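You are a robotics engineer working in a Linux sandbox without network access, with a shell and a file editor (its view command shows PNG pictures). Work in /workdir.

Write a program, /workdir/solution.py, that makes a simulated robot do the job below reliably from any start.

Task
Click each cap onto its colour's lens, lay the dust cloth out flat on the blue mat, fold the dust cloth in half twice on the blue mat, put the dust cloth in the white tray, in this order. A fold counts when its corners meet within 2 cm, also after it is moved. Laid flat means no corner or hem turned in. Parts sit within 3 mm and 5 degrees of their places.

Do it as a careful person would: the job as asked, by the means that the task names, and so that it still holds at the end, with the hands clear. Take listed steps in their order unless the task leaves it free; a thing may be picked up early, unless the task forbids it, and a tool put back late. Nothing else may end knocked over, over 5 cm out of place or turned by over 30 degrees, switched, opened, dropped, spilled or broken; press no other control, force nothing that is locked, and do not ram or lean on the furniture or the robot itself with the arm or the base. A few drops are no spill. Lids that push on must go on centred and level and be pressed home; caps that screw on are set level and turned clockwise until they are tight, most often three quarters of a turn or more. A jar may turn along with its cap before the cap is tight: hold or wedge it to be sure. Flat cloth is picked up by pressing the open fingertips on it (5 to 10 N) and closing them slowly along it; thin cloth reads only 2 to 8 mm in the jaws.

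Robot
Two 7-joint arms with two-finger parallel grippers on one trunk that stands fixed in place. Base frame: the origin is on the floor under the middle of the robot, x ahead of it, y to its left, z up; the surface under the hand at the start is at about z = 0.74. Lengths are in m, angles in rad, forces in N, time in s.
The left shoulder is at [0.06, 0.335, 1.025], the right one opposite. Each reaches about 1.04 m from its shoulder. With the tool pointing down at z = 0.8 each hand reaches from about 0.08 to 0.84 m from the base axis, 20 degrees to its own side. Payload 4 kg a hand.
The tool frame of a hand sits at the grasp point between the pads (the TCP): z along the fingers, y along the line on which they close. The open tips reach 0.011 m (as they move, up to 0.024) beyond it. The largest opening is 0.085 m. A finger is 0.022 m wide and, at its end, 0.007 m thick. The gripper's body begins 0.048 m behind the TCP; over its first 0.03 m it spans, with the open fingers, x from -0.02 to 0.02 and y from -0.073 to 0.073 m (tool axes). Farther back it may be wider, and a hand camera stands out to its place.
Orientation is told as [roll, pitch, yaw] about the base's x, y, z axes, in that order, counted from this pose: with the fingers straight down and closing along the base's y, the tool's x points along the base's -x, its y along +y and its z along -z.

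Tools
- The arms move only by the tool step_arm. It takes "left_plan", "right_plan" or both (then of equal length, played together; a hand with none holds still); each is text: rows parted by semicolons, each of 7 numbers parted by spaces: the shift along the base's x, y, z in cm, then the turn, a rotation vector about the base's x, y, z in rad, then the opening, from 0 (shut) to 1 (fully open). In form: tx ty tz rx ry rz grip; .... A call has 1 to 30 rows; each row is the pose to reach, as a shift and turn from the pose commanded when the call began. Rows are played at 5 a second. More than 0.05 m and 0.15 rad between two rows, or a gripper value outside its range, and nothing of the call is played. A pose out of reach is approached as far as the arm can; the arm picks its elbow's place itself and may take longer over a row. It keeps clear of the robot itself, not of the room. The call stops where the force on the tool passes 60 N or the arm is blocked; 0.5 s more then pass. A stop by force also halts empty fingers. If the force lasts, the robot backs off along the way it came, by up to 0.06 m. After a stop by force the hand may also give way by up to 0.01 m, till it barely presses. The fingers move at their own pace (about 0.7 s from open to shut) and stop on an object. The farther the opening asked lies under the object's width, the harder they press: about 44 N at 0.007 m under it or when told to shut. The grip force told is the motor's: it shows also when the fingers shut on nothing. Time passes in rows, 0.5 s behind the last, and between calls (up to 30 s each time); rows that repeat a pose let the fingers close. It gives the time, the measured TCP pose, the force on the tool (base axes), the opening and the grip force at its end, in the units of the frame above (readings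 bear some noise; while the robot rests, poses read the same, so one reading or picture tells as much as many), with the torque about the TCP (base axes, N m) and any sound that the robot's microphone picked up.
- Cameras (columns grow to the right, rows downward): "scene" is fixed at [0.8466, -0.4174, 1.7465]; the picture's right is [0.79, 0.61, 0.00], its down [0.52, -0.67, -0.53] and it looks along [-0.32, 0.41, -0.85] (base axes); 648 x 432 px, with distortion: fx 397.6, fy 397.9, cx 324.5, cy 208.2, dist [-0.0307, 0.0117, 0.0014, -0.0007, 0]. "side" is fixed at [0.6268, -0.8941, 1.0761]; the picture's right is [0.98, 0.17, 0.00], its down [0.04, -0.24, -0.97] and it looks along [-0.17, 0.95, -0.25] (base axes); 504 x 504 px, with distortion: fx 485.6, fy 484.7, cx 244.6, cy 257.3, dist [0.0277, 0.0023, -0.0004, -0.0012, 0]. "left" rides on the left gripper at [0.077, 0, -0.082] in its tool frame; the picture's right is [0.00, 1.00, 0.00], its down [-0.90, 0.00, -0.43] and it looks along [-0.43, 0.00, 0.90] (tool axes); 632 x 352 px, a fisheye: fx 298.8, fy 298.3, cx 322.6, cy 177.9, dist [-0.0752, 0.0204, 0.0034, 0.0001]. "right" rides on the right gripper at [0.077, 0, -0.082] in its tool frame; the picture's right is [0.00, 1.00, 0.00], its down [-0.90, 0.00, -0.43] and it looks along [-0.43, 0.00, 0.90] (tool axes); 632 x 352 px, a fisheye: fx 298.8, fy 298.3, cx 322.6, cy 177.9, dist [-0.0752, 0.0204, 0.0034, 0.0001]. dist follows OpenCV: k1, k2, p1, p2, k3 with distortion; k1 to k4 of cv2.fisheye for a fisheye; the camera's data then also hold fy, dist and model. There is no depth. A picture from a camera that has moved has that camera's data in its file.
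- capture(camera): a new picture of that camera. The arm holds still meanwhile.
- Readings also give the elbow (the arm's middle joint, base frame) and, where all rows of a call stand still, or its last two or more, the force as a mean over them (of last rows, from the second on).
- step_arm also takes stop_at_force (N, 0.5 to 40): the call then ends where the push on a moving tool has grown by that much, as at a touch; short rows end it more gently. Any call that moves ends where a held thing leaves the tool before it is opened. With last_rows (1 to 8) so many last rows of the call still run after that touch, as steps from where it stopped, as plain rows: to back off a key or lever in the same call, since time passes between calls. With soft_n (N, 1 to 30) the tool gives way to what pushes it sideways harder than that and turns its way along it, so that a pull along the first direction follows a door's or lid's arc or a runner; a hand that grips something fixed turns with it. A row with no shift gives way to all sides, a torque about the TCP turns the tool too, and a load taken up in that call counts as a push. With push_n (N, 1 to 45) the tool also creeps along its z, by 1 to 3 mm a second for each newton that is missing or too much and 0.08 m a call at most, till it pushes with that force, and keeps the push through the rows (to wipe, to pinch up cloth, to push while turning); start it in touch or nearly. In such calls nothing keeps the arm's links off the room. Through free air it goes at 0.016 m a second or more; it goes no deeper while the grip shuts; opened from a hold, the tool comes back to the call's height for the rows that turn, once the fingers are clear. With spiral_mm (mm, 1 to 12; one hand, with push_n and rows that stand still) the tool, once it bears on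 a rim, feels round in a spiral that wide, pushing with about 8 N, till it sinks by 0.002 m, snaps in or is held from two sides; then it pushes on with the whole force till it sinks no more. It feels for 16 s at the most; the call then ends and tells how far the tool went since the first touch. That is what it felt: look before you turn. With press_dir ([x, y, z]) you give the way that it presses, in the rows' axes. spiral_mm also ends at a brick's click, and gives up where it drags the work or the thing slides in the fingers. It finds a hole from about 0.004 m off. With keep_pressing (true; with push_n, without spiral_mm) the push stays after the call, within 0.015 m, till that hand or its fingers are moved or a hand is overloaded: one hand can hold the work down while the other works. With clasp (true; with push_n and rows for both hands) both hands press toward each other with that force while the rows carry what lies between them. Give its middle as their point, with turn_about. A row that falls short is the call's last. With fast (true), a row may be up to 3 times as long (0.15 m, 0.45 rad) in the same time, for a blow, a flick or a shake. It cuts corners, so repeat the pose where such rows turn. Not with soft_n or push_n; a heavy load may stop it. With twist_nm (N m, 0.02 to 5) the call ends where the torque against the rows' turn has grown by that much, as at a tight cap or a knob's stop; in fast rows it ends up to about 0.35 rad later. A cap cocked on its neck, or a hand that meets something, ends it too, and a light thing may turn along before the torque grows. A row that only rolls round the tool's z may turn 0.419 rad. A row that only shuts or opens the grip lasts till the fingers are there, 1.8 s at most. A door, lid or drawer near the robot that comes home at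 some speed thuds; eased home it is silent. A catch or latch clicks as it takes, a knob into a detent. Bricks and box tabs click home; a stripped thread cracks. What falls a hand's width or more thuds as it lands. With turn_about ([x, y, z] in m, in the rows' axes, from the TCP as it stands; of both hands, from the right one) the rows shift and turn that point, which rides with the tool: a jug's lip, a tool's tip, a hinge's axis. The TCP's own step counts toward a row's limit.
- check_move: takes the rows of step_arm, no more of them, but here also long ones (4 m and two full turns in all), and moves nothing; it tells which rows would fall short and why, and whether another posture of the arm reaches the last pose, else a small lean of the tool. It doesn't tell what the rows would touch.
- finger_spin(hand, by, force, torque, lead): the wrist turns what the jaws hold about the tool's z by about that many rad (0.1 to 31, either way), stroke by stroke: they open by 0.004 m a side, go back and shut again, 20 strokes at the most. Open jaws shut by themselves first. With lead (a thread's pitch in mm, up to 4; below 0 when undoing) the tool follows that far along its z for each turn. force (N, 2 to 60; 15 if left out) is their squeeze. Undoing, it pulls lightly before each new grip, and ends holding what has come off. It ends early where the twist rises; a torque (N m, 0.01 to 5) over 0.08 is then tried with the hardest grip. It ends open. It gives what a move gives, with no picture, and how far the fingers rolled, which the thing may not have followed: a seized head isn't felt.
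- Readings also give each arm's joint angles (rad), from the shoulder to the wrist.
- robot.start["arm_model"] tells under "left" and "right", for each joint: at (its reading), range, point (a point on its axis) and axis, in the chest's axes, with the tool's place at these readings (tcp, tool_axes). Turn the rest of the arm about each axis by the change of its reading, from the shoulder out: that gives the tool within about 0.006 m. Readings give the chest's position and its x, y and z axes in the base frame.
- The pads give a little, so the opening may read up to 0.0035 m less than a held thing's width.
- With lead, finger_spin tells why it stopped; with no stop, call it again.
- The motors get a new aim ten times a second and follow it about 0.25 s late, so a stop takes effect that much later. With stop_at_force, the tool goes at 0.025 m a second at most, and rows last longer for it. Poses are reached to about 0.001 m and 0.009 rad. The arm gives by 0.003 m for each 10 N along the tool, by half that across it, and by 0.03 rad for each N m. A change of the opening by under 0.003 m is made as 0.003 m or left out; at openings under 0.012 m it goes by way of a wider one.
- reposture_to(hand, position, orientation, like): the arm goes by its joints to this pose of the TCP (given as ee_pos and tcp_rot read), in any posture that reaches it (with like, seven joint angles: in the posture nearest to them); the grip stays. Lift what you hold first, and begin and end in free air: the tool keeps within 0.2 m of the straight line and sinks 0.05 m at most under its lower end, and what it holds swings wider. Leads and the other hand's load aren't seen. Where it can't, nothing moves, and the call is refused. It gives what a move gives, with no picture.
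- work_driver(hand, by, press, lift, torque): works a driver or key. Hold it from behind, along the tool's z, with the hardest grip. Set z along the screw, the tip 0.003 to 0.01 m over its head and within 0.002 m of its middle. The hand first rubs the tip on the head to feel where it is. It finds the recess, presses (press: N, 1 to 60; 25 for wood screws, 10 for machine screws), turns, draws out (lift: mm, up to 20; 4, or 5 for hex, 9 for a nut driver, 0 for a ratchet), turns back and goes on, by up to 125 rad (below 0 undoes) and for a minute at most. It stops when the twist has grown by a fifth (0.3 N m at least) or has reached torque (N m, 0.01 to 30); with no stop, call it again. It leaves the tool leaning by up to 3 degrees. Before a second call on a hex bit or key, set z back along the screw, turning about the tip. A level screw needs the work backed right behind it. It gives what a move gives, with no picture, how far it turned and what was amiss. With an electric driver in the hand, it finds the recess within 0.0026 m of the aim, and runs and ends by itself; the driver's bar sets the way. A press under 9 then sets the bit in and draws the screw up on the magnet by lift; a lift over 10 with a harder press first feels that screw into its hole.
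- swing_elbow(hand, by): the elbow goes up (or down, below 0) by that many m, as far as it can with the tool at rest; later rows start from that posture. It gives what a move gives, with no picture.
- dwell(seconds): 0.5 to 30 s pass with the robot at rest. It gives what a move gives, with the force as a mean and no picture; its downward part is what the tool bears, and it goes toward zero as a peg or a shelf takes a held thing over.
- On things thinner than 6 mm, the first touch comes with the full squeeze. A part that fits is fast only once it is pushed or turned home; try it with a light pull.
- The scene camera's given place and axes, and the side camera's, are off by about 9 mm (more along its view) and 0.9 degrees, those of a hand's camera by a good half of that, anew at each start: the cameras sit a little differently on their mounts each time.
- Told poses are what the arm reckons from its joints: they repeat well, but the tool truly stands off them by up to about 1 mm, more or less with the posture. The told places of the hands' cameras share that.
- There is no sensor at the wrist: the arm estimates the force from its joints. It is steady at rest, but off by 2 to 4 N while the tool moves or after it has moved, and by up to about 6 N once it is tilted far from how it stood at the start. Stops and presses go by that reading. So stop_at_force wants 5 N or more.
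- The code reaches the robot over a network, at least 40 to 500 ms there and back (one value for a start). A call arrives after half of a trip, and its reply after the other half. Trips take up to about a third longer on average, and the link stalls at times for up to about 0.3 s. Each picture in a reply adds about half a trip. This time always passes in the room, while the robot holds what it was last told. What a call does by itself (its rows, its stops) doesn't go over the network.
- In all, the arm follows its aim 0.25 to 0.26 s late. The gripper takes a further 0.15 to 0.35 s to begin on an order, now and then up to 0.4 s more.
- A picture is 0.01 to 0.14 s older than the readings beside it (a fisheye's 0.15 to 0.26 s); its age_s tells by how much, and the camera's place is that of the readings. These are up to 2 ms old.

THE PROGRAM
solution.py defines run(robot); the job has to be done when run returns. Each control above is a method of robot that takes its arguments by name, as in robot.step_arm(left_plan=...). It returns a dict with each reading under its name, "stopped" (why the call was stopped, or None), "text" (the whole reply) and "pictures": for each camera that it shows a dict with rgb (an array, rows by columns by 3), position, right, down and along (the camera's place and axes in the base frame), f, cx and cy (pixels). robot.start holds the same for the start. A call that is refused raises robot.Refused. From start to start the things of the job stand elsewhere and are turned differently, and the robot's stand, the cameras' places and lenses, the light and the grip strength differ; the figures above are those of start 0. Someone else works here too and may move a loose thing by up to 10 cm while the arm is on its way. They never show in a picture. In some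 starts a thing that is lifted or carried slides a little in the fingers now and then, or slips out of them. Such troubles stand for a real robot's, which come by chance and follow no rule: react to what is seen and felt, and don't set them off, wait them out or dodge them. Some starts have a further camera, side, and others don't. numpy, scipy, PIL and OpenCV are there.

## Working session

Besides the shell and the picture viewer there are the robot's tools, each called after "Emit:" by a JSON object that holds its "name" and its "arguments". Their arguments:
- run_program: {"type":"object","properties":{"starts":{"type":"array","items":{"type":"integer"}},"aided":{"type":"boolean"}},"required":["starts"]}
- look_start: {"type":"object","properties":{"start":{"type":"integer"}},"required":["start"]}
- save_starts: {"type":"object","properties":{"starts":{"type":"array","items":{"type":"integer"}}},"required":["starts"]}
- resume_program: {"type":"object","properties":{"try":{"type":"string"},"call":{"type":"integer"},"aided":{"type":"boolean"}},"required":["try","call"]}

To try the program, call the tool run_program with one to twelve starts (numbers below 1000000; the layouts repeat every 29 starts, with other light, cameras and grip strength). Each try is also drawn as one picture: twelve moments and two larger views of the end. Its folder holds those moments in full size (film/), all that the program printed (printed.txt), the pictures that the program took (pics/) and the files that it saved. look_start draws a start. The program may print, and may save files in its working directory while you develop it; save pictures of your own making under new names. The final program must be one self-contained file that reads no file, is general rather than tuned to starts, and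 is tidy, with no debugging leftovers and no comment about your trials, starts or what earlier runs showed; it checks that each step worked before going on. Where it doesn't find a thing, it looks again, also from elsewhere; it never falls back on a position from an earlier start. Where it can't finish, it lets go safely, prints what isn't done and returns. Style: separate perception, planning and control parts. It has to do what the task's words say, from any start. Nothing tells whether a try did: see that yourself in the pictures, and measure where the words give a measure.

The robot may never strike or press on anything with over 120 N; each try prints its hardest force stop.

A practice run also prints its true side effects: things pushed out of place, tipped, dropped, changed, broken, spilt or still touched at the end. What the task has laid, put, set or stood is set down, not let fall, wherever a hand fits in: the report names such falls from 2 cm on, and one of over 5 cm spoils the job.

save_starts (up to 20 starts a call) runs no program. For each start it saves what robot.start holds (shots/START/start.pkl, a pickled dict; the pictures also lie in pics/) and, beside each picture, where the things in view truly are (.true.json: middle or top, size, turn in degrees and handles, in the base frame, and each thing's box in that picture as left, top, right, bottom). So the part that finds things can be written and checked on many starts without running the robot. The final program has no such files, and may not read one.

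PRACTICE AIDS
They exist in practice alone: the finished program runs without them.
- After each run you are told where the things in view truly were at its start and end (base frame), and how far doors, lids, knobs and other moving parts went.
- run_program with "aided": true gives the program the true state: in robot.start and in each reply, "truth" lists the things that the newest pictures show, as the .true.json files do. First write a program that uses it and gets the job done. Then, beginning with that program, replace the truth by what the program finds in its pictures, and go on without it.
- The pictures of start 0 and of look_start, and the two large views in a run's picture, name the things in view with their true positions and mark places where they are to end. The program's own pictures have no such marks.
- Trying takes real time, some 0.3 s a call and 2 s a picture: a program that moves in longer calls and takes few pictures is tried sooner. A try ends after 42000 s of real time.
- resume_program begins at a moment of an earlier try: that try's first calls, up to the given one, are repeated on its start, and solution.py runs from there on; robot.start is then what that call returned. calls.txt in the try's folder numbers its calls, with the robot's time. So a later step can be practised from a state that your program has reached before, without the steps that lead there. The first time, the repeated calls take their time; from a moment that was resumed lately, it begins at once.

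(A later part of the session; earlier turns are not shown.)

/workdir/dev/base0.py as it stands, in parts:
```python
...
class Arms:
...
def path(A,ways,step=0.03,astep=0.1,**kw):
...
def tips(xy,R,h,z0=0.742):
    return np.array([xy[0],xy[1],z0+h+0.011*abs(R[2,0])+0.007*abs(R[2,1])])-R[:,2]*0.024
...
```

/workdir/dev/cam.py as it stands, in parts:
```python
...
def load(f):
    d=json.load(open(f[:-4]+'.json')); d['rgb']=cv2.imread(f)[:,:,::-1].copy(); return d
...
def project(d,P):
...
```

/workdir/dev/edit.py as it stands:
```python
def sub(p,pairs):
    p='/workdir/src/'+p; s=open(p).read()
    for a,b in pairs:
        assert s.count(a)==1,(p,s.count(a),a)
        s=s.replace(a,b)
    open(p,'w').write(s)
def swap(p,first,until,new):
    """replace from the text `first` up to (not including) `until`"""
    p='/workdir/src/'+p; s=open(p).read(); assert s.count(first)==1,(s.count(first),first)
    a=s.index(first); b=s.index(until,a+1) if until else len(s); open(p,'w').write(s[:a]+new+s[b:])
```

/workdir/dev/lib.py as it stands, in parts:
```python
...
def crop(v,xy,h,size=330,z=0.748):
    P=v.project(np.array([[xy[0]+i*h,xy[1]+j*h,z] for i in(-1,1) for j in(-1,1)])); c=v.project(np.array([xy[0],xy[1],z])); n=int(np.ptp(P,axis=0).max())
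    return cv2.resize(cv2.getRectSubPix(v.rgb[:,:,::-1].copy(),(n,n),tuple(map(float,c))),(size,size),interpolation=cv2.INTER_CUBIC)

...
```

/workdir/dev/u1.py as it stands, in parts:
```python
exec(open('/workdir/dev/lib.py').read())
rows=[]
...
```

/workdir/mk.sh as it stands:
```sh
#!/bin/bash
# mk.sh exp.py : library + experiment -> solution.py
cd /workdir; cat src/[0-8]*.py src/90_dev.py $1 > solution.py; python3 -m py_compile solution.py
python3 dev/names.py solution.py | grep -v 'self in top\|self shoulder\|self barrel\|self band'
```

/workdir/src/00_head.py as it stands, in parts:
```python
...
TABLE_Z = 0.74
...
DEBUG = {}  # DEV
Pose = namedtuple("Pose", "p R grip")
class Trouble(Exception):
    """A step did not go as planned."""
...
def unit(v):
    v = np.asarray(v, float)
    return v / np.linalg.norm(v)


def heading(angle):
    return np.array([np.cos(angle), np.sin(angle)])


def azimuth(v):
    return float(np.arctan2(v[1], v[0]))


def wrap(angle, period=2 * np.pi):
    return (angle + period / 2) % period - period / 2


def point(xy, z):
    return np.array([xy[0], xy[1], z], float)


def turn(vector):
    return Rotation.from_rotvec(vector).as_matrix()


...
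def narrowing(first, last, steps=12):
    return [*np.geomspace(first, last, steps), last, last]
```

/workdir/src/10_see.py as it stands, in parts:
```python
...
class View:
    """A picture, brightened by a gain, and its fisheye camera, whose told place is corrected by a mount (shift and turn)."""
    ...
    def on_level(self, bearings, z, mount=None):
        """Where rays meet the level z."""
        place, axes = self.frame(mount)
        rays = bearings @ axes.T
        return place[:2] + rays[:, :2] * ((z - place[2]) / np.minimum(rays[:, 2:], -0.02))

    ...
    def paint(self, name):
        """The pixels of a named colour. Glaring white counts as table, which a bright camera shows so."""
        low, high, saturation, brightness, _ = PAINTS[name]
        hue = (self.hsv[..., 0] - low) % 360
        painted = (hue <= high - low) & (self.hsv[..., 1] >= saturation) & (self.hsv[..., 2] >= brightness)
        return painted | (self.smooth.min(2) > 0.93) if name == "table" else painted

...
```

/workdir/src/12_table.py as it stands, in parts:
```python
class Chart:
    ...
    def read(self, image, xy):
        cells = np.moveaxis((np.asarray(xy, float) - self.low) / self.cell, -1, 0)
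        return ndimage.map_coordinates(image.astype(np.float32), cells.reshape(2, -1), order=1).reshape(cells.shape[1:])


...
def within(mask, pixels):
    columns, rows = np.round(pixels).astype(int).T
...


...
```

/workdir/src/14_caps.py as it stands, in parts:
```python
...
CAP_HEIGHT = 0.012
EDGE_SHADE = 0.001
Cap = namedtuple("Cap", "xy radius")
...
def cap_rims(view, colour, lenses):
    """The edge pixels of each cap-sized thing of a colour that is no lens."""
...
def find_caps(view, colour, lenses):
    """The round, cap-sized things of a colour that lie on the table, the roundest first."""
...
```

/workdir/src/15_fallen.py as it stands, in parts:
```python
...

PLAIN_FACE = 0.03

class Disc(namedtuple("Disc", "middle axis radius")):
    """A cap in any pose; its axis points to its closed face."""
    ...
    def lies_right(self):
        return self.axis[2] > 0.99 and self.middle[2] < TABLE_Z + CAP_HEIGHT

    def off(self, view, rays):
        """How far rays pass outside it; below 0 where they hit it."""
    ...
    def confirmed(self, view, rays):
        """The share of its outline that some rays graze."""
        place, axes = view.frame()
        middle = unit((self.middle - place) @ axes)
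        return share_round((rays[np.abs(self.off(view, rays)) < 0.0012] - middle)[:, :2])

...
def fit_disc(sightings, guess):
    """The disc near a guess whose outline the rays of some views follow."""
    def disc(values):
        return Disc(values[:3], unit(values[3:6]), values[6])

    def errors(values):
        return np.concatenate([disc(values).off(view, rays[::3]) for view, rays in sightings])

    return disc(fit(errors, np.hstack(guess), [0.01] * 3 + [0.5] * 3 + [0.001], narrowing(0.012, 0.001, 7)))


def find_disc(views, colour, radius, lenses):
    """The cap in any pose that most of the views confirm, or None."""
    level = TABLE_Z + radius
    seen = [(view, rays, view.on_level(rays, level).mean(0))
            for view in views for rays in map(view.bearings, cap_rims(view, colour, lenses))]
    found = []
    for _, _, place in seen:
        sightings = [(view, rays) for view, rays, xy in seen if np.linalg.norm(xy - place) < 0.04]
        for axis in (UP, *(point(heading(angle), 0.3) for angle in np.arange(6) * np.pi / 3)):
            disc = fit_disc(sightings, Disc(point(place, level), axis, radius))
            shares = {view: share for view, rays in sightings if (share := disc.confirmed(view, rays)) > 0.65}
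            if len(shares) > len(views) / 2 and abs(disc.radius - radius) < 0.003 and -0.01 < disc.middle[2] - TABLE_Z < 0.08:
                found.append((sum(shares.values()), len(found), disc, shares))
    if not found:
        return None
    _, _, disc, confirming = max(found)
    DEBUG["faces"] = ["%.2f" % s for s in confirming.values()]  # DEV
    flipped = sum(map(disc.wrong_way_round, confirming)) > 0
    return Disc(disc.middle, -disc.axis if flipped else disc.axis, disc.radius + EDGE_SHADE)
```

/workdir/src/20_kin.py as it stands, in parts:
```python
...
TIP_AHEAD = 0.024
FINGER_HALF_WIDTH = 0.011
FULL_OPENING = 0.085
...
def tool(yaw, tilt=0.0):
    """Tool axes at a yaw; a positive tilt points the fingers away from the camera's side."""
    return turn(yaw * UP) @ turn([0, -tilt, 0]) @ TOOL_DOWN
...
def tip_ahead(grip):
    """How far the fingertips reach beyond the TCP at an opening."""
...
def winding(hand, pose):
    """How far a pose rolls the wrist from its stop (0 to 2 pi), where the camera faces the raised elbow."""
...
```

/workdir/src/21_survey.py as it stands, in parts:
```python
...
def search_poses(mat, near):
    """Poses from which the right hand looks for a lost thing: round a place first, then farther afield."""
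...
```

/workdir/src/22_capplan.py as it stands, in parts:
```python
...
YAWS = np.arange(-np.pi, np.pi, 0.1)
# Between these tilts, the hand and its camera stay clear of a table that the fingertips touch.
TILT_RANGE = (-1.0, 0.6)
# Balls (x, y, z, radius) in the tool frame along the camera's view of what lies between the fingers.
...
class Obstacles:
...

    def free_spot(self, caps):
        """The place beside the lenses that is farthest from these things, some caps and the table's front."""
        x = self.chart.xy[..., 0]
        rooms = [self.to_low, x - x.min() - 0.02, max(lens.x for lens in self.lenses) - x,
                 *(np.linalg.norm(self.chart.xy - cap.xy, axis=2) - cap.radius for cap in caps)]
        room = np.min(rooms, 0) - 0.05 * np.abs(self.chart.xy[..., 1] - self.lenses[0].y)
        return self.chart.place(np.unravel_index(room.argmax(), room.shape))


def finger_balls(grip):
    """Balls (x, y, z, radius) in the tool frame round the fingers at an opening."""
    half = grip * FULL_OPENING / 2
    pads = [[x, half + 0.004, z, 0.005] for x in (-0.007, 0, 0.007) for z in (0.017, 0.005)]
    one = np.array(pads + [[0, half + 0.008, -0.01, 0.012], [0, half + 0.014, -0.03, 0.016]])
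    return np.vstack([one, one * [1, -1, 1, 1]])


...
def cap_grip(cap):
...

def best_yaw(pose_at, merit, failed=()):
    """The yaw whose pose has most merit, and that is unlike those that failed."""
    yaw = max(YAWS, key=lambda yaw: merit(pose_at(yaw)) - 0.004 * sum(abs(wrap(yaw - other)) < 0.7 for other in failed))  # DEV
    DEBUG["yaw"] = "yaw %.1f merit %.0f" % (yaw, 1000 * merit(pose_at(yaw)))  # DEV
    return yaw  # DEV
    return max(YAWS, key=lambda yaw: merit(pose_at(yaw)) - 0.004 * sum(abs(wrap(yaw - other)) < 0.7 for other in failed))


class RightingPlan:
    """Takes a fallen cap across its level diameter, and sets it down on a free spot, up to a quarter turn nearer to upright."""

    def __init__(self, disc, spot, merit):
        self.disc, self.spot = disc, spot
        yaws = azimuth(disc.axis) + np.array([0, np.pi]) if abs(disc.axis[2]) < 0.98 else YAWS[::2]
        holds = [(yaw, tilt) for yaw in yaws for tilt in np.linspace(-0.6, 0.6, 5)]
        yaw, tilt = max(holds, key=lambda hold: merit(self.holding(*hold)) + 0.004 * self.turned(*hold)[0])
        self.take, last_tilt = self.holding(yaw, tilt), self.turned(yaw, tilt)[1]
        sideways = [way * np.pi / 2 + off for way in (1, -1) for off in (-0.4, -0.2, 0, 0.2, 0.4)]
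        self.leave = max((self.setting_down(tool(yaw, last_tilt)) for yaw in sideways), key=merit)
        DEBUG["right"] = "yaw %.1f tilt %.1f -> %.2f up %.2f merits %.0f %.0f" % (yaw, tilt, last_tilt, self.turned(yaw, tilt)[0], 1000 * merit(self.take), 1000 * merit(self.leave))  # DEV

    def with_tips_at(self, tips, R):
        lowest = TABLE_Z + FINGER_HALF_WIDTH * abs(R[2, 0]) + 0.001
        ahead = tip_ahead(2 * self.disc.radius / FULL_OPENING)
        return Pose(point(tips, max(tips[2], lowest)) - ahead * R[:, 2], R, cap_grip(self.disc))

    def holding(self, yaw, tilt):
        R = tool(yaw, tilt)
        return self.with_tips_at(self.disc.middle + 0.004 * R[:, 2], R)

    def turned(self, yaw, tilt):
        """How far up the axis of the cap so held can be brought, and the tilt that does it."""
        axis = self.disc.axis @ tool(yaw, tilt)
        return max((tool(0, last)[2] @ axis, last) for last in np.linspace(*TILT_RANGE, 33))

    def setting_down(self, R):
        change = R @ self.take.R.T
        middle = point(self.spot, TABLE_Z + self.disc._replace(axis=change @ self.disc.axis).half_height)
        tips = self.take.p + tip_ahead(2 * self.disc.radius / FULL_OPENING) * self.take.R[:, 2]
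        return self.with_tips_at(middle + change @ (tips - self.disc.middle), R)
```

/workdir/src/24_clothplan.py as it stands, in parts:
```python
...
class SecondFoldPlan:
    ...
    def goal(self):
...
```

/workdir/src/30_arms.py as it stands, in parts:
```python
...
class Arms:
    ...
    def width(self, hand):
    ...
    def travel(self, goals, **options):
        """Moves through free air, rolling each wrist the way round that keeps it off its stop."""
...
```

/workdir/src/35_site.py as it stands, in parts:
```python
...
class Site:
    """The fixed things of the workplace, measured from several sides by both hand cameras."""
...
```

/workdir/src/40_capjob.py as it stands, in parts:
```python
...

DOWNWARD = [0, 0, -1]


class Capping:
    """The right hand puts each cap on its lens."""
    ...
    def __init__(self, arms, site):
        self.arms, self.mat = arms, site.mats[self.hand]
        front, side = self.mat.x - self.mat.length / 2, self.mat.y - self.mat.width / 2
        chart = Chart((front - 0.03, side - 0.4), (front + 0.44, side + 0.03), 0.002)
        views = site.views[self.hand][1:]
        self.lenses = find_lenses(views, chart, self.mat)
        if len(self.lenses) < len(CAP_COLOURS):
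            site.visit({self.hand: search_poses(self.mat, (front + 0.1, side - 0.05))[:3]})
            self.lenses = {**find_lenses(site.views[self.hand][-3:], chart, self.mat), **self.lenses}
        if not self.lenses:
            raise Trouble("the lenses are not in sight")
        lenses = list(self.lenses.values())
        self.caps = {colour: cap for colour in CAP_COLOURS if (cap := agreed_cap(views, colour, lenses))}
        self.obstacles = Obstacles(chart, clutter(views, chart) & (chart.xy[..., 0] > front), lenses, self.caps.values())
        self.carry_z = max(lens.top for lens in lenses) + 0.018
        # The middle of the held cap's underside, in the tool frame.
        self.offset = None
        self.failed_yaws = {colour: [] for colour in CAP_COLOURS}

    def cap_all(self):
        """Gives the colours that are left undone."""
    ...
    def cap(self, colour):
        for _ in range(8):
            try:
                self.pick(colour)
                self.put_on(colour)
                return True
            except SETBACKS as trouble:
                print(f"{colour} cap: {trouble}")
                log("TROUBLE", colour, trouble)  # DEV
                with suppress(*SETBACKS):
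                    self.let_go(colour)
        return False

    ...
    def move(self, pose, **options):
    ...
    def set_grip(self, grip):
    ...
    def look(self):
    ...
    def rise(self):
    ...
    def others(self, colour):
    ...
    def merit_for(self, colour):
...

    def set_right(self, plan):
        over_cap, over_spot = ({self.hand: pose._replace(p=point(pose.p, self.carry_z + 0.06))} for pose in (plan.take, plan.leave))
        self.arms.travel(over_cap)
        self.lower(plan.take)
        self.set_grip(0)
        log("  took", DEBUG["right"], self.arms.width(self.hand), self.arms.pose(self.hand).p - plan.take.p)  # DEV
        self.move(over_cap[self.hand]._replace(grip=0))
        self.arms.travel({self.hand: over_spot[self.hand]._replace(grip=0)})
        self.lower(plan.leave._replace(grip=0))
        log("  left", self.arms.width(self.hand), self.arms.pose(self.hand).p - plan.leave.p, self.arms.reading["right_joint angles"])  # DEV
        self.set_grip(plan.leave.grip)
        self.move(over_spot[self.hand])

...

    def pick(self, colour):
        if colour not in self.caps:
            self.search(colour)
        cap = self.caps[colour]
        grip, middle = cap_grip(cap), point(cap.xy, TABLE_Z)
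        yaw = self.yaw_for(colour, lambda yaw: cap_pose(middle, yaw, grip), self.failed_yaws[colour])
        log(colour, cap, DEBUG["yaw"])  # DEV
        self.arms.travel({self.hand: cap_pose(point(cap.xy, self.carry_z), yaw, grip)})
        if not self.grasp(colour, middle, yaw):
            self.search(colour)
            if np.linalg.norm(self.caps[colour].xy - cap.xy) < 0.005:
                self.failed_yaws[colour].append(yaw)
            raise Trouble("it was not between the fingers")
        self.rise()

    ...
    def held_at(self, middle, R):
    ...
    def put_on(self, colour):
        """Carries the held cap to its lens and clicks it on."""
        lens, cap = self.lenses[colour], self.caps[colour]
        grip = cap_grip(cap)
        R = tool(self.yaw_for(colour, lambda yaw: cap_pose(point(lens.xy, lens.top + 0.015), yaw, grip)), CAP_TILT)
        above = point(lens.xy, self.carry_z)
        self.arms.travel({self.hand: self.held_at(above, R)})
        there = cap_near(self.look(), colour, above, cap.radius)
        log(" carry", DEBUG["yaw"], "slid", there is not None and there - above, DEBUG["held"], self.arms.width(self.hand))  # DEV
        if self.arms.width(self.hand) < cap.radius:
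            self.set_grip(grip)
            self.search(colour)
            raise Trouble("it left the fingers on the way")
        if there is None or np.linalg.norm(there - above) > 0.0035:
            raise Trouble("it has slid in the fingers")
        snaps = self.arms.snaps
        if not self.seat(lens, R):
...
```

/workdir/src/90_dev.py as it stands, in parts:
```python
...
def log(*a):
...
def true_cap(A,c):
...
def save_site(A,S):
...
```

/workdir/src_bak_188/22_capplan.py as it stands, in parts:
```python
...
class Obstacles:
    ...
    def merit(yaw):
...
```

```bash
cd /workdir && python3 - <<'E'
import sys; sys.path.insert(0,'dev')
from edit import sub,swap
sub('15_fallen.py',[('PLAIN_FACE = 0.03','# The unevenness of light that tells a cap\'s hollow from its plain face.\nPLAIN_FACE = 0.05'),
('< 0.0012]','< 0.002]'),('narrowing(0.012, 0.001, 7)','narrowing(0.012, 0.0015, 7)'),
('''        return self.axis[2] > 0.99 and self.middle[2] < TABLE_Z + CAP_HEIGHT
''','''        return self.axis[2] == 1 and self.middle[2] < TABLE_Z + CAP_HEIGHT - 0.002
'''),
('Disc(point(place, level), axis, radius))','Disc(point(place, level), axis, radius - EDGE_SHADE))'),
('''        return Disc(values[:3], unit(values[3:6]), values[6])''','''        return Disc(values[:3], unit(values[3:]), guess.radius)'''),
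('np.hstack(guess), [0.01] * 3 + [0.5] * 3 + [0.001]','[*guess.middle, *guess.axis], [0.01] * 3 + [0.5] * 3'),
('> 0.65}','> 0.6}'),
(' and abs(disc.radius - radius) < 0.003',''),
('''    flipped = sum(map(disc.wrong_way_round, confirming)) > 0
    return Disc(disc.middle, -disc.axis if flipped else disc.axis, disc.radius + EDGE_SHADE)
''','''    axis = -disc.axis if sum(map(disc.wrong_way_round, confirming)) > 0 else disc.axis
    return Disc(disc.middle, np.round(axis) if abs(axis[2]) > 0.96 else axis, radius)
'''),
('''"""The cap in any pose that most of the views confirm, or None."""''','''"""The cap in any pose that most of the views confirm, or None. A slight lean, which an outline hardly shows, counts as none."""''')])
open('src/21_survey.py','a').write('''

def examining_poses(mat, xy):
    """Poses from which the right hand sees a place aslant and from three sides, clear of the tall things behind."""
    front = mat.x - mat.length / 2
    places = {yaw: xy - 0.05 * heading(yaw) for yaw in (-0.6, -2.65, np.pi / 2)}
    return [Pose(np.array([np.clip(x, front - 0.05, front + 0.22), y, TABLE_Z + 0.14]), tool(yaw), 1) for yaw, (x, y) in places.items()]
''')
swap('22_capplan.py','    def free_spot(','def finger_balls(','''    def free_spots(self, caps):
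        """Places beside the lenses that are far from these things, some caps and the table's front."""
        xy = self.chart.xy[::10, ::10].reshape(-1, 2)
        room = np.min([self.chart.read(self.to_low, xy), xy[:, 0] - self.chart.low[0] - 0.03,
                       max(lens.x for lens in self.lenses) - xy[:, 0], xy[:, 1] - self.chart.low[1] - 0.05,
                       *(np.linalg.norm(xy - cap.xy, axis=1) - cap.radius for cap in caps)], 0)
        return xy[room > room.max() - 0.012]


''')
swap('22_capplan.py','class RightingPlan',None,'''class RightingPlan:
    """Takes a fallen cap across its level diameter, and sets it down on a free spot, up to a quarter turn nearer to upright."""

    def __init__(self, disc, spots, merit, failed):
        self.disc, self.ahead = disc, tip_ahead(2 * disc.radius / FULL_OPENING)
        yaws = YAWS if abs(disc.axis[2]) == 1 else azimuth(disc.axis) + np.array([0, np.pi])
        self.yaw, tilt = max(product(yaws, np.linspace(-0.6, 0.6, 5)), key=lambda hold: (
            merit(self.holding(*hold)) + 0.008 * self.turned(*hold)[0] - repeating(hold[0], failed)))
        self.take, last_tilt = self.holding(self.yaw, tilt), self.turned(self.yaw, tilt)[1]
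        sideways = [tool(way * np.pi / 2 + off, last_tilt) for way in (1, -1) for off in (-0.4, 0, 0.4)]
        self.spot, R = max(product(spots, sideways), key=lambda place: merit(self.setting_down(*place)))
        self.leave = self.setting_down(self.spot, R)
        DEBUG["right"] = "yaw %.1f tilt %.1f -> %.2f up %.2f m %.0f %.0f" % (self.yaw, tilt, last_tilt, self.turned(self.yaw, tilt)[0], 1000 * merit(self.take), 1000 * merit(self.leave))  # DEV

    def on_cap(self, tips, R, floor):
        lowest = floor + FINGER_HALF_WIDTH * abs(R[2, 0]) + 0.001
        return Pose(point(tips, max(tips[2], lowest)) - self.ahead * R[:, 2], R, cap_grip(self.disc))

    def holding(self, yaw, tilt):
        R = tool(yaw, tilt)
        return self.on_cap(self.disc.middle + 0.004 * R[:, 2], R, max(TABLE_Z, self.disc.middle[2] - self.disc.half_height - 0.002))

    def turned(self, yaw, tilt):
        """How far up the axis of the cap so held can be brought, and the tilt that does it."""
        axis = self.disc.axis @ tool(yaw, tilt)
        return max((tool(0, last)[2] @ axis, last) for last in np.linspace(*TILT_RANGE, 22))

    def setting_down(self, spot, R):
        change = R @ self.take.R.T
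        middle = point(spot, TABLE_Z + self.disc._replace(axis=change @ self.disc.axis).half_height)
        return self.on_cap(middle + change @ (self.take.p + self.ahead * self.take.R[:, 2] - self.disc.middle), R, TABLE_Z)
''')
swap('22_capplan.py','def best_yaw(','class RightingPlan','''def repeating(yaw, failed):
    """The merit that a yaw loses by being like some that failed."""
    return 0.004 * sum(abs(wrap(yaw - other)) < 0.7 for other in failed)


def best_yaw(pose_at, merit, failed=()):
    return max(YAWS, key=lambda yaw: merit(pose_at(yaw)) - repeating(yaw, failed))


''')
sub('22_capplan.py',[('TILT_RANGE = (-1.0, 0.6)','TILT_RANGE = (0.6 - np.pi / 2, 0.6)')])
swap('40_capjob.py','    def set_right(','    def pick(','''    def views_from(self, first, later=()):
        """Pictures from some poses; the first ones are taken in the order that rolls the wrist least."""
        for pose in [*sorted(first, key=lambda pose: abs(winding(self.hand, pose) - self.arms.winding(self.hand))), *later]:
            self.arms.travel({self.hand: pose})
            yield self.look()

    def disc_in(self, views, colour):
        disc = find_disc(views, colour, self.lenses[colour].band, self.lenses.values())
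        return disc if disc and disc.middle[0] > self.table_edge else None

    def search(self, colour, fallen=True):
        """Looks from above, and from several places, for a cap that is not where it was. One that may have fallen is set right."""
        self.rise()
        near = self.caps.pop(colour).xy if colour in self.caps else self.lenses[colour].xy
        poses = search_poses(self.mat, near)
        for view in self.views_from(poses[:2], poses[2:]):
            self.caps.update({name: found[0] for name in list(self.caps) + [colour] * (not fallen)
                              if (found := find_caps(view, name, self.lenses.values()))})
            if colour not in self.caps and (disc := self.disc_in([view], colour)):
                self.set_right(colour, disc.middle[:2])
            if colour in self.caps:
                return
        raise Trouble("it is not in sight")

    def set_right(self, colour, xy):
        """Looks at a place from three sides, and turns the cap that is there till it lies on the table, open side down."""
        for _ in range(5):
            disc = self.disc_in(list(self.views_from(examining_poses(self.mat, xy))), colour)
            log("  exam", colour, disc and (disc.middle, "t%.0f" % np.degrees(np.arccos(disc.axis[2]))), "true", true_cap(self.arms, colour))  # DEV
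            if disc is None:
                return
            if disc.lies_right:
                self.caps[colour] = Cap(disc.middle[:2], disc.radius)
                return
            spots = self.obstacles.free_spots(self.others(colour))
            plan = RightingPlan(disc, spots, self.merit_for(colour), self.failed_yaws[colour])
            if self.turn_over(plan):
                xy, self.failed_yaws[colour] = plan.spot, []
            else:
                xy = disc.middle[:2]
                self.failed_yaws[colour].append(plan.yaw)
        raise Trouble("it does not come to lie right")

    def turn_over(self, plan):
        """Tells whether the fingers got hold of the cap."""
        self.come_down(plan.take)
        if self.arms.pose(self.hand).p[2] < plan.take.p[2] + 0.005:
            self.set_grip(0)
        held = abs(self.arms.width(self.hand) - 2 * plan.disc.radius) < 0.004
        log("  took", held, DEBUG["right"], self.arms.width(self.hand), self.arms.pose(self.hand).p - plan.take.p, "to", plan.spot)  # DEV
        if held:
            self.rise()
            self.come_down(plan.leave._replace(grip=0))
        self.set_grip(plan.take.grip)
        self.rise()
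        return held

    def come_down(self, pose):
        self.arms.travel({self.hand: pose._replace(p=point(pose.p, self.carry_z + TIP_AHEAD + 0.01))})
        self.move(pose, stop_at_force=8)

''')
sub('40_capjob.py',[('self.arms, self.mat = arms, site.mats[self.hand]','self.arms, self.mat, self.table_edge = arms, site.mats[self.hand], site.table_edge'),
('''            self.search(colour)
            if np.linalg.norm''','''            self.search(colour, fallen=False)
            if np.linalg.norm'''),
('        log(colour, cap, DEBUG["yaw"])  # DEV\n',''),('log(" carry", DEBUG["yaw"], ','log(" carry", ')])
E
python3 dev/u2.py 200 | cut -c1-100
cat > exp/u2.py <<'E'
_put_on=Capping.put_on
DROPPED=set()
def put_on(self,colour):
    if colour not in DROPPED:
        DROPPED.add(colour); A=self.arms; h='right'; rng=np.random.default_rng(int(A.reading['time_s']*1000))
        lens,cap=self.lenses[colour],self.caps[colour]; now=A.pose(h); goal=self.held_at(point(lens.xy,self.carry_z),now.R)
        way=goal.p-now.p; short=rng.choice([0,0.012,0.02,0.03,0.04,0.055]); p=goal.p-short*unit(way)
        R=turn(rng.uniform(-0.5,0.1)*(short>0)*-now.R[:,1])@now.R
        self.move(Pose(p,R,0)); self.set_grip(cap_grip(cap)); A.look(h); self.set_grip(0); A.look(h)
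        log('DROP',colour,short,true_cap(A,colour),'lens',lens.xy)
    return _put_on(self,colour)
Capping.put_on=put_on
def run(robot):
    try:
        A=Arms(robot); S=Site(A); save_site(A,S); log('UNDONE',Capping(A,S).cap_all())
    except Exception as e:
        import traceback; log('CRASH',traceback.format_exc()[-900:])
E
sed -i 's/        for _ in range(8):\n            try/XX/' src/40_capjob.py; python3 - <<'E'
import sys; sys.path.insert(0,'/workdir/dev')
from edit import sub
sub('40_capjob.py',[('for _ in range(8):','for _ in range(CAP_TRIES):'),('DOWNWARD = [0, 0, -1]\n','DOWNWARD = [0, 0, -1]\nCAP_TRIES = 8\n')])
E
echo "CAP_TRIES=3" >> exp/u2.py; ./mk.sh exp/u2.py | grep -v ATTR
```

```text
322 blu 180 | far [ 0  6 15] t128 r-0.0 1.00 | near [0 1 2] t180 r-0.0 0.92 1.00 0.88:0.151 0.97:0.1
322 blu 90 | far [ 1 -3  0] t 74 r-0.0 0.83 | near [0 1 0] t 89 r-0.0 1.00 1.00 -0.02:0.120 0.36:0.1
322 blu 0 | far [ 0  4 15] t 43 r-0.0 1.00 | near None 1.00 0.73:0.016 0.4s
322 blu 90 | far [1 1 0] t115 r-0.0 1.00 | near [0 2 0] t 89 r-0.0 1.00 1.00 1.00 -0.35:0.138 0.03:0
322 red 90 | far [1 0 0] t 68 r0.1 0.92 | near [1 1 0] t 89 r0.1 1.00 1.00 1.00 -0.29:0.146 -0.07:0.
322 red 180 | far [ 1  3 11] t129 r0.1 1.00 | near [1 1 1] t180 r0.1 0.88 1.00 0.83 0.91:0.134 0.91:
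322 red 90 | far [1 0 0] t 69 r0.1 0.79 | near [0 1 0] t 89 r0.1 1.00 0.96 1.00 0.35:0.028 0.05:0.03
322 red 0 | far [ 0  3 10] t 54 r0.1 1.00 | near [0 1 1] t  0 r0.1 0.83 1.00 0.92 0.92:0.011 0.91:0.
323 gre 90 | far [ 2 -2  0] t115 r-0.0 0.96 | near [2 0 1] t 89 r-0.0 1.00 1.00 1.00 -0.33:0.147 -0.
324 gre 180 | far [ 2  3 14] t124 r0.0 1.00 | near [1 0 3] t152 r0.0 1.00 0.92 1.00 1.00:0.232 0.79:
324 gre 90 | far [ 0 -3  1] t110 r0.0 0.96 | near [ 1 -1  1] t 91 r0.0 1.00 0.92 1.00 -0.33:0.027 -0
324 gre 0 | far [ 1  3 13] t 54 r0.0 1.00 | near [ 1 -1  1] t  0 r0.0 1.00 0.83 0.88 0.91:0.013 0.92
325 gre 180 | far [ 1  5 14] t125 r0.1 1.00 | near [1 1 2] t180 r0.1 0.96 0.92 1.00 0.87:0.208 0.91:
325 gre 180 | far [ 0  2 15] t140 r0.1 1.00 | near [1 1 2] t180 r0.1 0.92 0.96 1.00 0.92:0.159 0.92:
325 gre 180 | far [ 1  3 14] t137 r0.1 1.00 | near [1 1 2] t180 r0.1 0.96 0.83 0.96 0.89:0.168 0.92:
326 pur 180 | far [-2  2  9] t 64 r-0.0 1.00 | near [-2 -1  1] t180 r-0.0 1.00 0.92 0.96 0.88:0.198 
326 pur 180 | far [-2  4  8] t111 r-0.0 1.00 | near [-1  0  1] t122 r-0.0 0.83 1.00 0.75 0.97:0.376 
326 pur 180 | far [-2  1  9] t126 r-0.0 1.00 | near [-1 -1  2] t180 r-0.0 1.00 1.00 0.88 0.87:0.177 
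326 pur 90 | far [-2 -2  0] t 69 r-0.0 0.79 | near [-1 -1  0] t 90 r-0.0 0.92 1.00 1.00 0.32:0.013 0
326 yel 90 | far [-1 -2  0] t 66 r0.2 1.00 | near [-1 -1  1] t 88 r0.2 0.96 0.88 1.00 -0.33:0.086 -0
327 yel 90 | far [ 1 -1  0] t 63 r0.2 1.00 | near [0 0 0] t 89 r0.2 1.00 1.00 1.00 -0.42:0.066 0.09:
327 yel 180 | far [ 0  4 13] t131 r0.2 1.00 | near [ 0 -1  3] t180 r0.2 1.00 0.79 0.62 0.94:0.126 0.
327 yel 180 | far [ 0  2 13] t133 r0.2 1.00 | near [0 0 1] t180 r0.2 1.00 0.79 0.92 0.88:0.113 0.91:
327 yel 180 | far [ 0  2 13] t134 r0.2 1.00 | near [0 0 1] t180 r0.2 0.88 1.00 1.00 0.94:0.103 0.91:
```

```bash
cd /workdir && python3 - <<'E'
import sys; sys.path.insert(0,'dev')
from edit import sub,swap
sub('15_fallen.py',[('''            if len(shares) > len(views) / 2 and -0.01 < disc.middle[2] - TABLE_Z < 0.08:
                found.append((sum(shares.values()), len(found), disc, shares))
''','''            misfit = np.mean([np.minimum(np.abs(disc.off(view, rays)), 0.002).mean() / 0.002 for view, rays in sightings])
            if len(shares) > len(views) / 2 and -0.006 < disc.middle[2] - disc.half_height - TABLE_Z < 0.065:
                found.append((sum(shares.values()) * (1 - misfit), len(found), disc, shares))
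''')])
E
python3 dev/u2.py 200 | cut -c1-84
python3 - <<'E'
exec(open('/workdir/dev/lib.py').read())
d=pickle.load(open('runs/200_start322/data.pkl','rb'))[2]; row=[]
for p in d['pics']:
    v=View(p,d['mount'],d['gain']); c=d['true']['centre']; v.rgb=p['rgb']; a=crop(v,c,0.04,200,c[2]); v.rgb=np.dstack([v.paint('blue')*np.uint8(255)]*3); row.append(np.vstack([a,crop(v,c,0.04,200,c[2])]))
    print(within(v.hsv,v.project([c])))
cv2.imwrite('v/m.png',np.hstack(row))
E
```

```text
322 blu 180 | far [ 1  6 13] t180 r-0.0 1.00 | near [0 1 1] t180 r-0.0 0.92 1.00 0.8
322 blu 90 | far [ 0 -4  1] t 73 r-0.0 0.79 | near [0 1 0] t 89 r-0.0 1.00 1.00 -0.0
322 blu 0 | far [ 0  4 12] t  0 r-0.0 1.00 | near None 1.00 1.00:0.012 0.5s
322 blu 90 | far [0 1 0] t114 r-0.0 1.00 | near [0 2 0] t 91 r-0.0 1.00 1.00 1.00 0.
322 red 90 | far [1 0 0] t 68 r0.1 0.92 | near [1 1 0] t 90 r0.1 1.00 1.00 1.00 0.32
322 red 180 | far [ 1  3 10] t180 r0.1 1.00 | near [1 1 1] t180 r0.1 0.88 1.00 0.83 
322 red 90 | far [1 0 0] t 69 r0.1 0.79 | near [ 0  1 -1] t 89 r0.1 1.00 0.62 1.00 0
322 red 0 | far [0 3 9] t  0 r0.1 1.00 | near [0 1 1] t  0 r0.1 0.83 1.00 0.92 0.92:
323 gre 90 | far [ 2 -2  0] t115 r-0.0 0.96 | near [2 0 1] t 89 r-0.0 1.00 1.00 1.00
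324 gre 180 | far [ 2  3 12] t180 r0.0 1.00 | near [ 2 -1  2] t180 r0.0 1.00 0.92 1.
324 gre 90 | far [ 0 -3  1] t110 r0.0 0.96 | near [1 0 0] t 90 r0.0 1.00 0.62 1.00 0
324 gre 0 | far [ 1  2 12] t  0 r0.0 1.00 | near [ 1 -1  1] t  0 r0.0 1.00 0.83 0.88
325 gre 180 | far [ 1  4 12] t180 r0.1 1.00 | near [1 1 2] t180 r0.1 0.96 0.92 1.00 
325 gre 180 | far [ 0  3 14] t180 r0.1 1.00 | near [1 1 2] t180 r0.1 0.92 0.96 1.00 
325 gre 180 | far [ 1  4 13] t180 r0.1 1.00 | near [1 1 2] t180 r0.1 0.96 0.83 0.96 
326 pur 180 | far [-2  2  8] t180 r-0.0 1.00 | near [-2 -1  1] t180 r-0.0 1.00 0.92 
326 pur 180 | far [-2  4  7] t180 r-0.0 1.00 | near [-2  0  1] t180 r-0.0 0.83 0.96 
326 pur 180 | far [-2  1  9] t180 r-0.0 1.00 | near [-1 -1  2] t180 r-0.0 1.00 1.00 
326 pur 90 | far [-2 -2  0] t 69 r-0.0 0.79 | near [-1 -1  0] t 90 r-0.0 0.92 1.00 1
326 yel 90 | far [-1 -2  0] t 66 r0.2 1.00 | near [-1 -1  1] t 89 r0.2 0.96 0.88 1.0
327 yel 90 | far [ 1 -1  0] t 63 r0.2 1.00 | near [0 0 0] t 89 r0.2 1.00 1.00 1.00 -
327 yel 180 | far [ 0  4 12] t120 r0.2 1.00 | near [ 0 -1  3] t180 r0.2 1.00 0.79 0.
327 yel 180 | far [ 0  2 12] t180 r0.2 1.00 | near [0 0 1] t180 r0.2 1.00 0.79 0.92 
327 yel 180 | far [ 0  2 12] t180 r0.2 1.00 | near [0 0 1] t180 r0.2 0.88 1.00 1.00 
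[[219.5422       0.65448385   0.70236826]]
[[224.80788      0.3522399    0.83193094]]
[[220.5543       0.56995      0.78450584]]
[[223.29613     0.4444492   0.7151766]]
```

View /workdir/v/m.png

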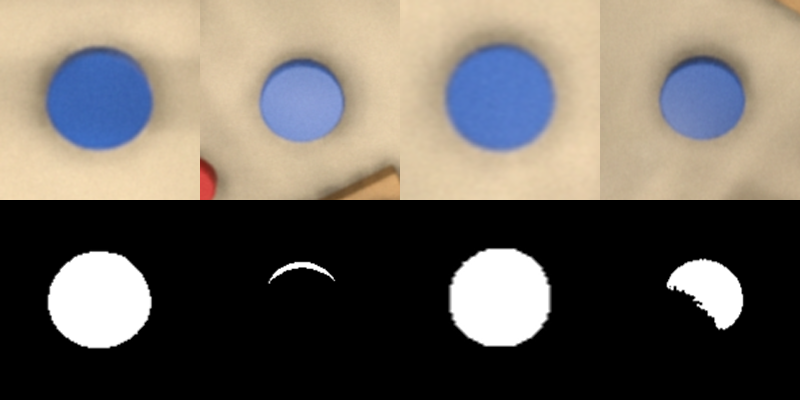

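```bash
cd /workdir && python3 - <<'E'
import sys; sys.path.insert(0,'dev')
from edit import sub,swap
sub('15_fallen.py',[('''    seen = [(view, rays, view.on_level(rays, level).mean(0))
            for view in views for rays in map(view.bearings, cap_rims(view, colour, lenses))]
''','''    # In glare, the blue cap is as pale as the mat.
    paints = (colour, "mat") if colour == "blue" else (colour,)
    seen = [(view, rays, view.on_level(rays, level).mean(0))
            for view, paint in product(views, paints) for rays in map(view.bearings, cap_rims(view, paint, lenses))]
''')])
E
python3 dev/u2.py 200 | cut -c1-84 | head -4;  ./mk.sh exp/u2.py | grep -v ATTR
cat > dev/ul.sh <<'E'
cd /workdir; for d in runs/$1_*; do echo "== $d"; grep -E "^DROP|exam|took|UNDONE|TROUBLE|STEP|CRASH|Error" $d/log.txt | grep -v "left the fingers on the way" | sed 's/stopped in row//; s/(right hand): the force on the tool changed by as much as was asked; the commanded pose now l*//' | cut -c1-150; done
E
chmod +x dev/ul.sh
```

```text
322 blu 180 | far [ 1  5 12] t180 r-0.0 1.00 | near [0 1 1] t180 r-0.0 0.96 0.92 1.0
322 blu 90 | far [1 1 0] t 90 r-0.0 1.00 | near [0 1 0] t 89 r-0.0 1.00 1.00 1.00 -0
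322 blu 0 | far [ 0  3 11] t  0 r-0.0 1.00 | near [0 1 1] t  0 r-0.0 0.83 1.00 0.88 
322 blu 90 | far [ 0  2 -1] t 89 r-0.0 1.00 | near [0 2 0] t 91 r-0.0 1.00 1.00 1.00
```

Emit:
{"name": "run_program", "arguments": {"starts": [328,329,330,331], "aided": true}}

```text
start 328: the program ran to its end; ended at 590 s after 384 calls; force stops 0; side effects: none; picture: runs/201_start328/film.png
truly, at the start (base frame, m): purple lens cap middle [0.485, -0.581, 0.746], turned -110.0 degrees; red lens cap middle [0.679, -0.479, 0.746], turned 103.0 degrees; yellow lens cap middle [0.658, -0.418, 0.746], turned -49.0 degrees; green lens cap middle [0.75, -0.443, 0.746], turned 30.0 degrees; blue lens cap middle [0.543, -0.479, 0.746], turned -11.0 degrees; dust cloth middle [0.638, -0.034, 0.751], its own corners [[0.515, -0.236, 0.743], [0.662, -0.167, 0.743], [0.77, 0.16, 0.762], [0.636, 0.094, 0.743]], 39% lying open; blue mat top [0.675, -0.06, 0.742], turned -90.0 degrees; white tray top [0.581, 0.329, 0.744], turned -91.0 degrees
truly, at the end (base frame, m): purple lens cap middle [0.503, -0.37, 0.776], turned -134.0 degrees; red lens cap middle [0.555, -0.37, 0.782], turned 119.0 degrees; yellow lens cap middle [0.611, -0.37, 0.79], turned 93.0 degrees; green lens cap middle [0.67, -0.37, 0.779], turned 22.0 degrees; blue lens cap middle [0.733, -0.37, 0.787], turned -12.0 degrees; dust cloth middle [0.638, -0.034, 0.751], its own corners [[0.515, -0.236, 0.743], [0.662, -0.167, 0.743], [0.77, 0.16, 0.762], [0.636, 0.094, 0.743]], 39% lying open; blue mat top [0.675, -0.06, 0.742], turned -90.0 degrees; white tray top [0.581, 0.329, 0.744], turned -91.0 degrees; white tray middle [0.581, 0.329, 0.755], turned -91.0 degrees
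purple cap: it left the fingers on the way
red cap: it left the fingers on the way
yellow cap: it left the fingers on the way
green cap: it is not in sight
green cap: it is not in sight
green cap: it is not in sight
blue cap: it is not in sight
blue cap: it is not in sight
blue cap: it is not in sight

start 329: the program ran to its end; ended at 517 s after 298 calls; force stops 0; side effects: lc cap green is still touched; picture: runs/201_start329/film.png
truly, at the start (base frame, m): purple lens cap middle [0.492, -0.493, 0.746], turned 87.0 degrees; red lens cap middle [0.463, -0.393, 0.746], turned 129.0 degrees; yellow lens cap middle [0.538, -0.421, 0.746], turned -98.0 degrees; green lens cap middle [0.746, -0.416, 0.746], turned -86.0 degrees; blue lens cap middle [0.662, -0.394, 0.746], turned -164.0 degrees; dust cloth middle [0.634, 0.02, 0.751], its own corners [[0.554, -0.204, 0.743], [0.687, -0.106, 0.743], [0.722, 0.237, 0.761], [0.605, 0.144, 0.743]], 39% lying open; blue mat top [0.675, -0.01, 0.742], turned -90.0 degrees; white tray top [0.602, 0.39, 0.744], turned -89.0 degrees; chamber cover middle [0.58, -0.57, 0.757], turned -90.0 degrees
truly, at the end (base frame, m): purple lens cap middle [0.503, -0.32, 0.776], turned -12.0 degrees; red lens cap middle [0.555, -0.32, 0.782], turned -35.0 degrees; yellow lens cap middle [0.611, -0.32, 0.79], turned -71.0 degrees; green lens cap middle [0.511, -0.554, 0.824], turned 92.0 degrees; blue lens cap middle [0.662, -0.394, 0.746], turned -164.0 degrees; dust cloth middle [0.634, 0.02, 0.751], its own corners [[0.554, -0.204, 0.743], [0.687, -0.106, 0.743], [0.722, 0.237, 0.761], [0.605, 0.144, 0.743]], 39% lying open; blue mat top [0.675, -0.01, 0.742], turned -90.0 degrees; white tray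 top [0.602, 0.39, 0.744], turned -89.0 degrees; chamber cover middle [0.58, -0.57, 0.757], turned -90.0 degrees; scrap tray middle [0.72, -0.57, 0.751], turned -90.0 degrees; white tray middle [0.602, 0.39, 0.755], turned -89.0 degrees; microscope leaflet middle [0.901, -0.49, 0.873], turned 90.0 degrees
purple cap: it left the fingers on the way
red cap: it left the fingers on the way
yellow cap: it left the fingers on the way
green cap: an arm could not go on

start 330: the program ran to its end; ended at 573 s after 383 calls; force stops 0; side effects: none; picture: runs/201_start330/film.png
truly, at the start (base frame, m): purple lens cap middle [0.668, -0.382, 0.746], turned -58.0 degrees; red lens cap middle [0.583, -0.361, 0.746], turned -135.0 degrees; yellow lens cap middle [0.457, -0.303, 0.746], turned 86.0 degrees; green lens cap middle [0.515, -0.344, 0.746], turned 5.0 degrees; blue lens cap middle [0.478, -0.424, 0.746], turned -132.0 degrees; dust cloth middle [0.643, 0.032, 0.751], its own corners [[0.534, -0.18, 0.743], [0.676, -0.097, 0.743], [0.76, 0.236, 0.761], [0.631, 0.159, 0.743]], 38% lying open; blue mat top [0.675, 0.04, 0.742], turned -90.0 degrees; white tray top [0.603, 0.418, 0.744], turned -91.0 degrees; chamber cover middle [0.58, -0.52, 0.757], turned -90.0 degrees; scrap tray middle [0.72, -0.52, 0.751], turned -90.0 degrees
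truly, at the end (base frame, m): purple lens cap middle [0.503, -0.27, 0.776], turned -141.0 degrees; red lens cap middle [0.555, -0.27, 0.782], turned -156.0 degrees; yellow lens cap middle [0.611, -0.27, 0.791], turned 85.0 degrees; green lens cap middle [0.67, -0.27, 0.779], turned 7.0 degrees; blue lens cap middle [0.733, -0.27, 0.786], turned -63.0 degrees; dust cloth middle [0.643, 0.032, 0.751], its own corners [[0.534, -0.18, 0.743], [0.676, -0.097, 0.743], [0.76, 0.236, 0.761], [0.631, 0.159, 0.743]], 38% lying open; blue mat top [0.675, 0.04, 0.742], turned -90.0 degrees; white tray top [0.603, 0.418, 0.744], turned -91.0 degrees; microscope leaflet middle [0.901, -0.44, 0.873], turned 90.0 degrees; scrap tray middle [0.72, -0.52, 0.751], turned -90.0 degrees; white tray middle [0.603, 0.418, 0.755], turned -91.0 degrees; chamber cover middle [0.58, -0.52, 0.757], turned -90.0 degrees; eyepiece cover middle [1.075, -0.38, 0.746], turned 90.0 degrees; cage eyepiece middle [1.16, -0.313, 0.766], turned 90.0 degrees; draw tube middle [1.16, -0.375, 0.773], turned 90.0 degrees; yellow patch plug middle [1.137, -0.093, 0.746], turned 90.0 degrees
purple cap: it left the fingers on the way
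red cap: it left the fingers on the way
yellow cap: it is not in sight
yellow cap: it is not in sight
yellow cap: it is not in sight
green cap: it is not in sight
green cap: it is not in sight
green cap: it is not in sight
blue cap: it left the fingers on the way

start 331: the program ran to its end; ended at 803 s after 528 calls; force stops 0; side effects: none; picture: runs/201_start331/film.png
truly, at the start (base frame, m): purple lens cap middle [0.64, -0.492, 0.746], turned 77.0 degrees; red lens cap middle [0.678, -0.404, 0.746], turned 83.0 degrees; yellow lens cap middle [0.484, -0.451, 0.746], turned 12.0 degrees; green lens cap middle [0.744, -0.415, 0.746], turned -23.0 degrees; blue lens cap middle [0.585, -0.412, 0.746], turned -113.0 degrees; dust cloth middle [0.727, -0.045, 0.751], its own corners [[0.62, -0.258, 0.743], [0.764, -0.175, 0.743], [0.842, 0.159, 0.762], [0.714, 0.082, 0.743]], 39% lying open; blue mat top [0.675, -0.01, 0.742], turned -90.0 degrees; white tray top [0.64, 0.403, 0.744], turned -91.0 degrees; chamber cover middle [0.58, -0.57, 0.757], turned -90.0 degrees
truly, at the end (base frame, m): purple lens cap middle [0.574, -0.481, 0.746], turned -178.0 degrees; red lens cap middle [0.555, -0.32, 0.782], turned 78.0 degrees; yellow lens cap middle [0.611, -0.32, 0.79], turned -140.0 degrees; green lens cap middle [0.67, -0.32, 0.779], turned -23.0 degrees; blue lens cap middle [0.733, -0.32, 0.787], turned -116.0 degrees; dust cloth middle [0.727, -0.045, 0.751], its own corners [[0.614, -0.256, 0.743], [0.763, -0.175, 0.743], [0.842, 0.159, 0.762], [0.714, 0.082, 0.743]], 39% lying open; blue mat top [0.675, -0.01, 0.742], turned -90.0 degrees; white tray top [0.64, 0.403, 0.744], turned -91.0 degrees; white tray middle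 [0.64, 0.403, 0.755], turned -91.0 degrees
purple cap: it does not come to lie right
purple cap: it does not come to lie right
purple cap: it was not between the fingers
red cap: it left the fingers on the way
yellow cap: it left the fingers on the way
green cap: it is not in sight
green cap: it is not in sight
green cap: it is not in sight
blue cap: it is not in sight
blue cap: it is not in sight
blue cap: it is not in sight
```

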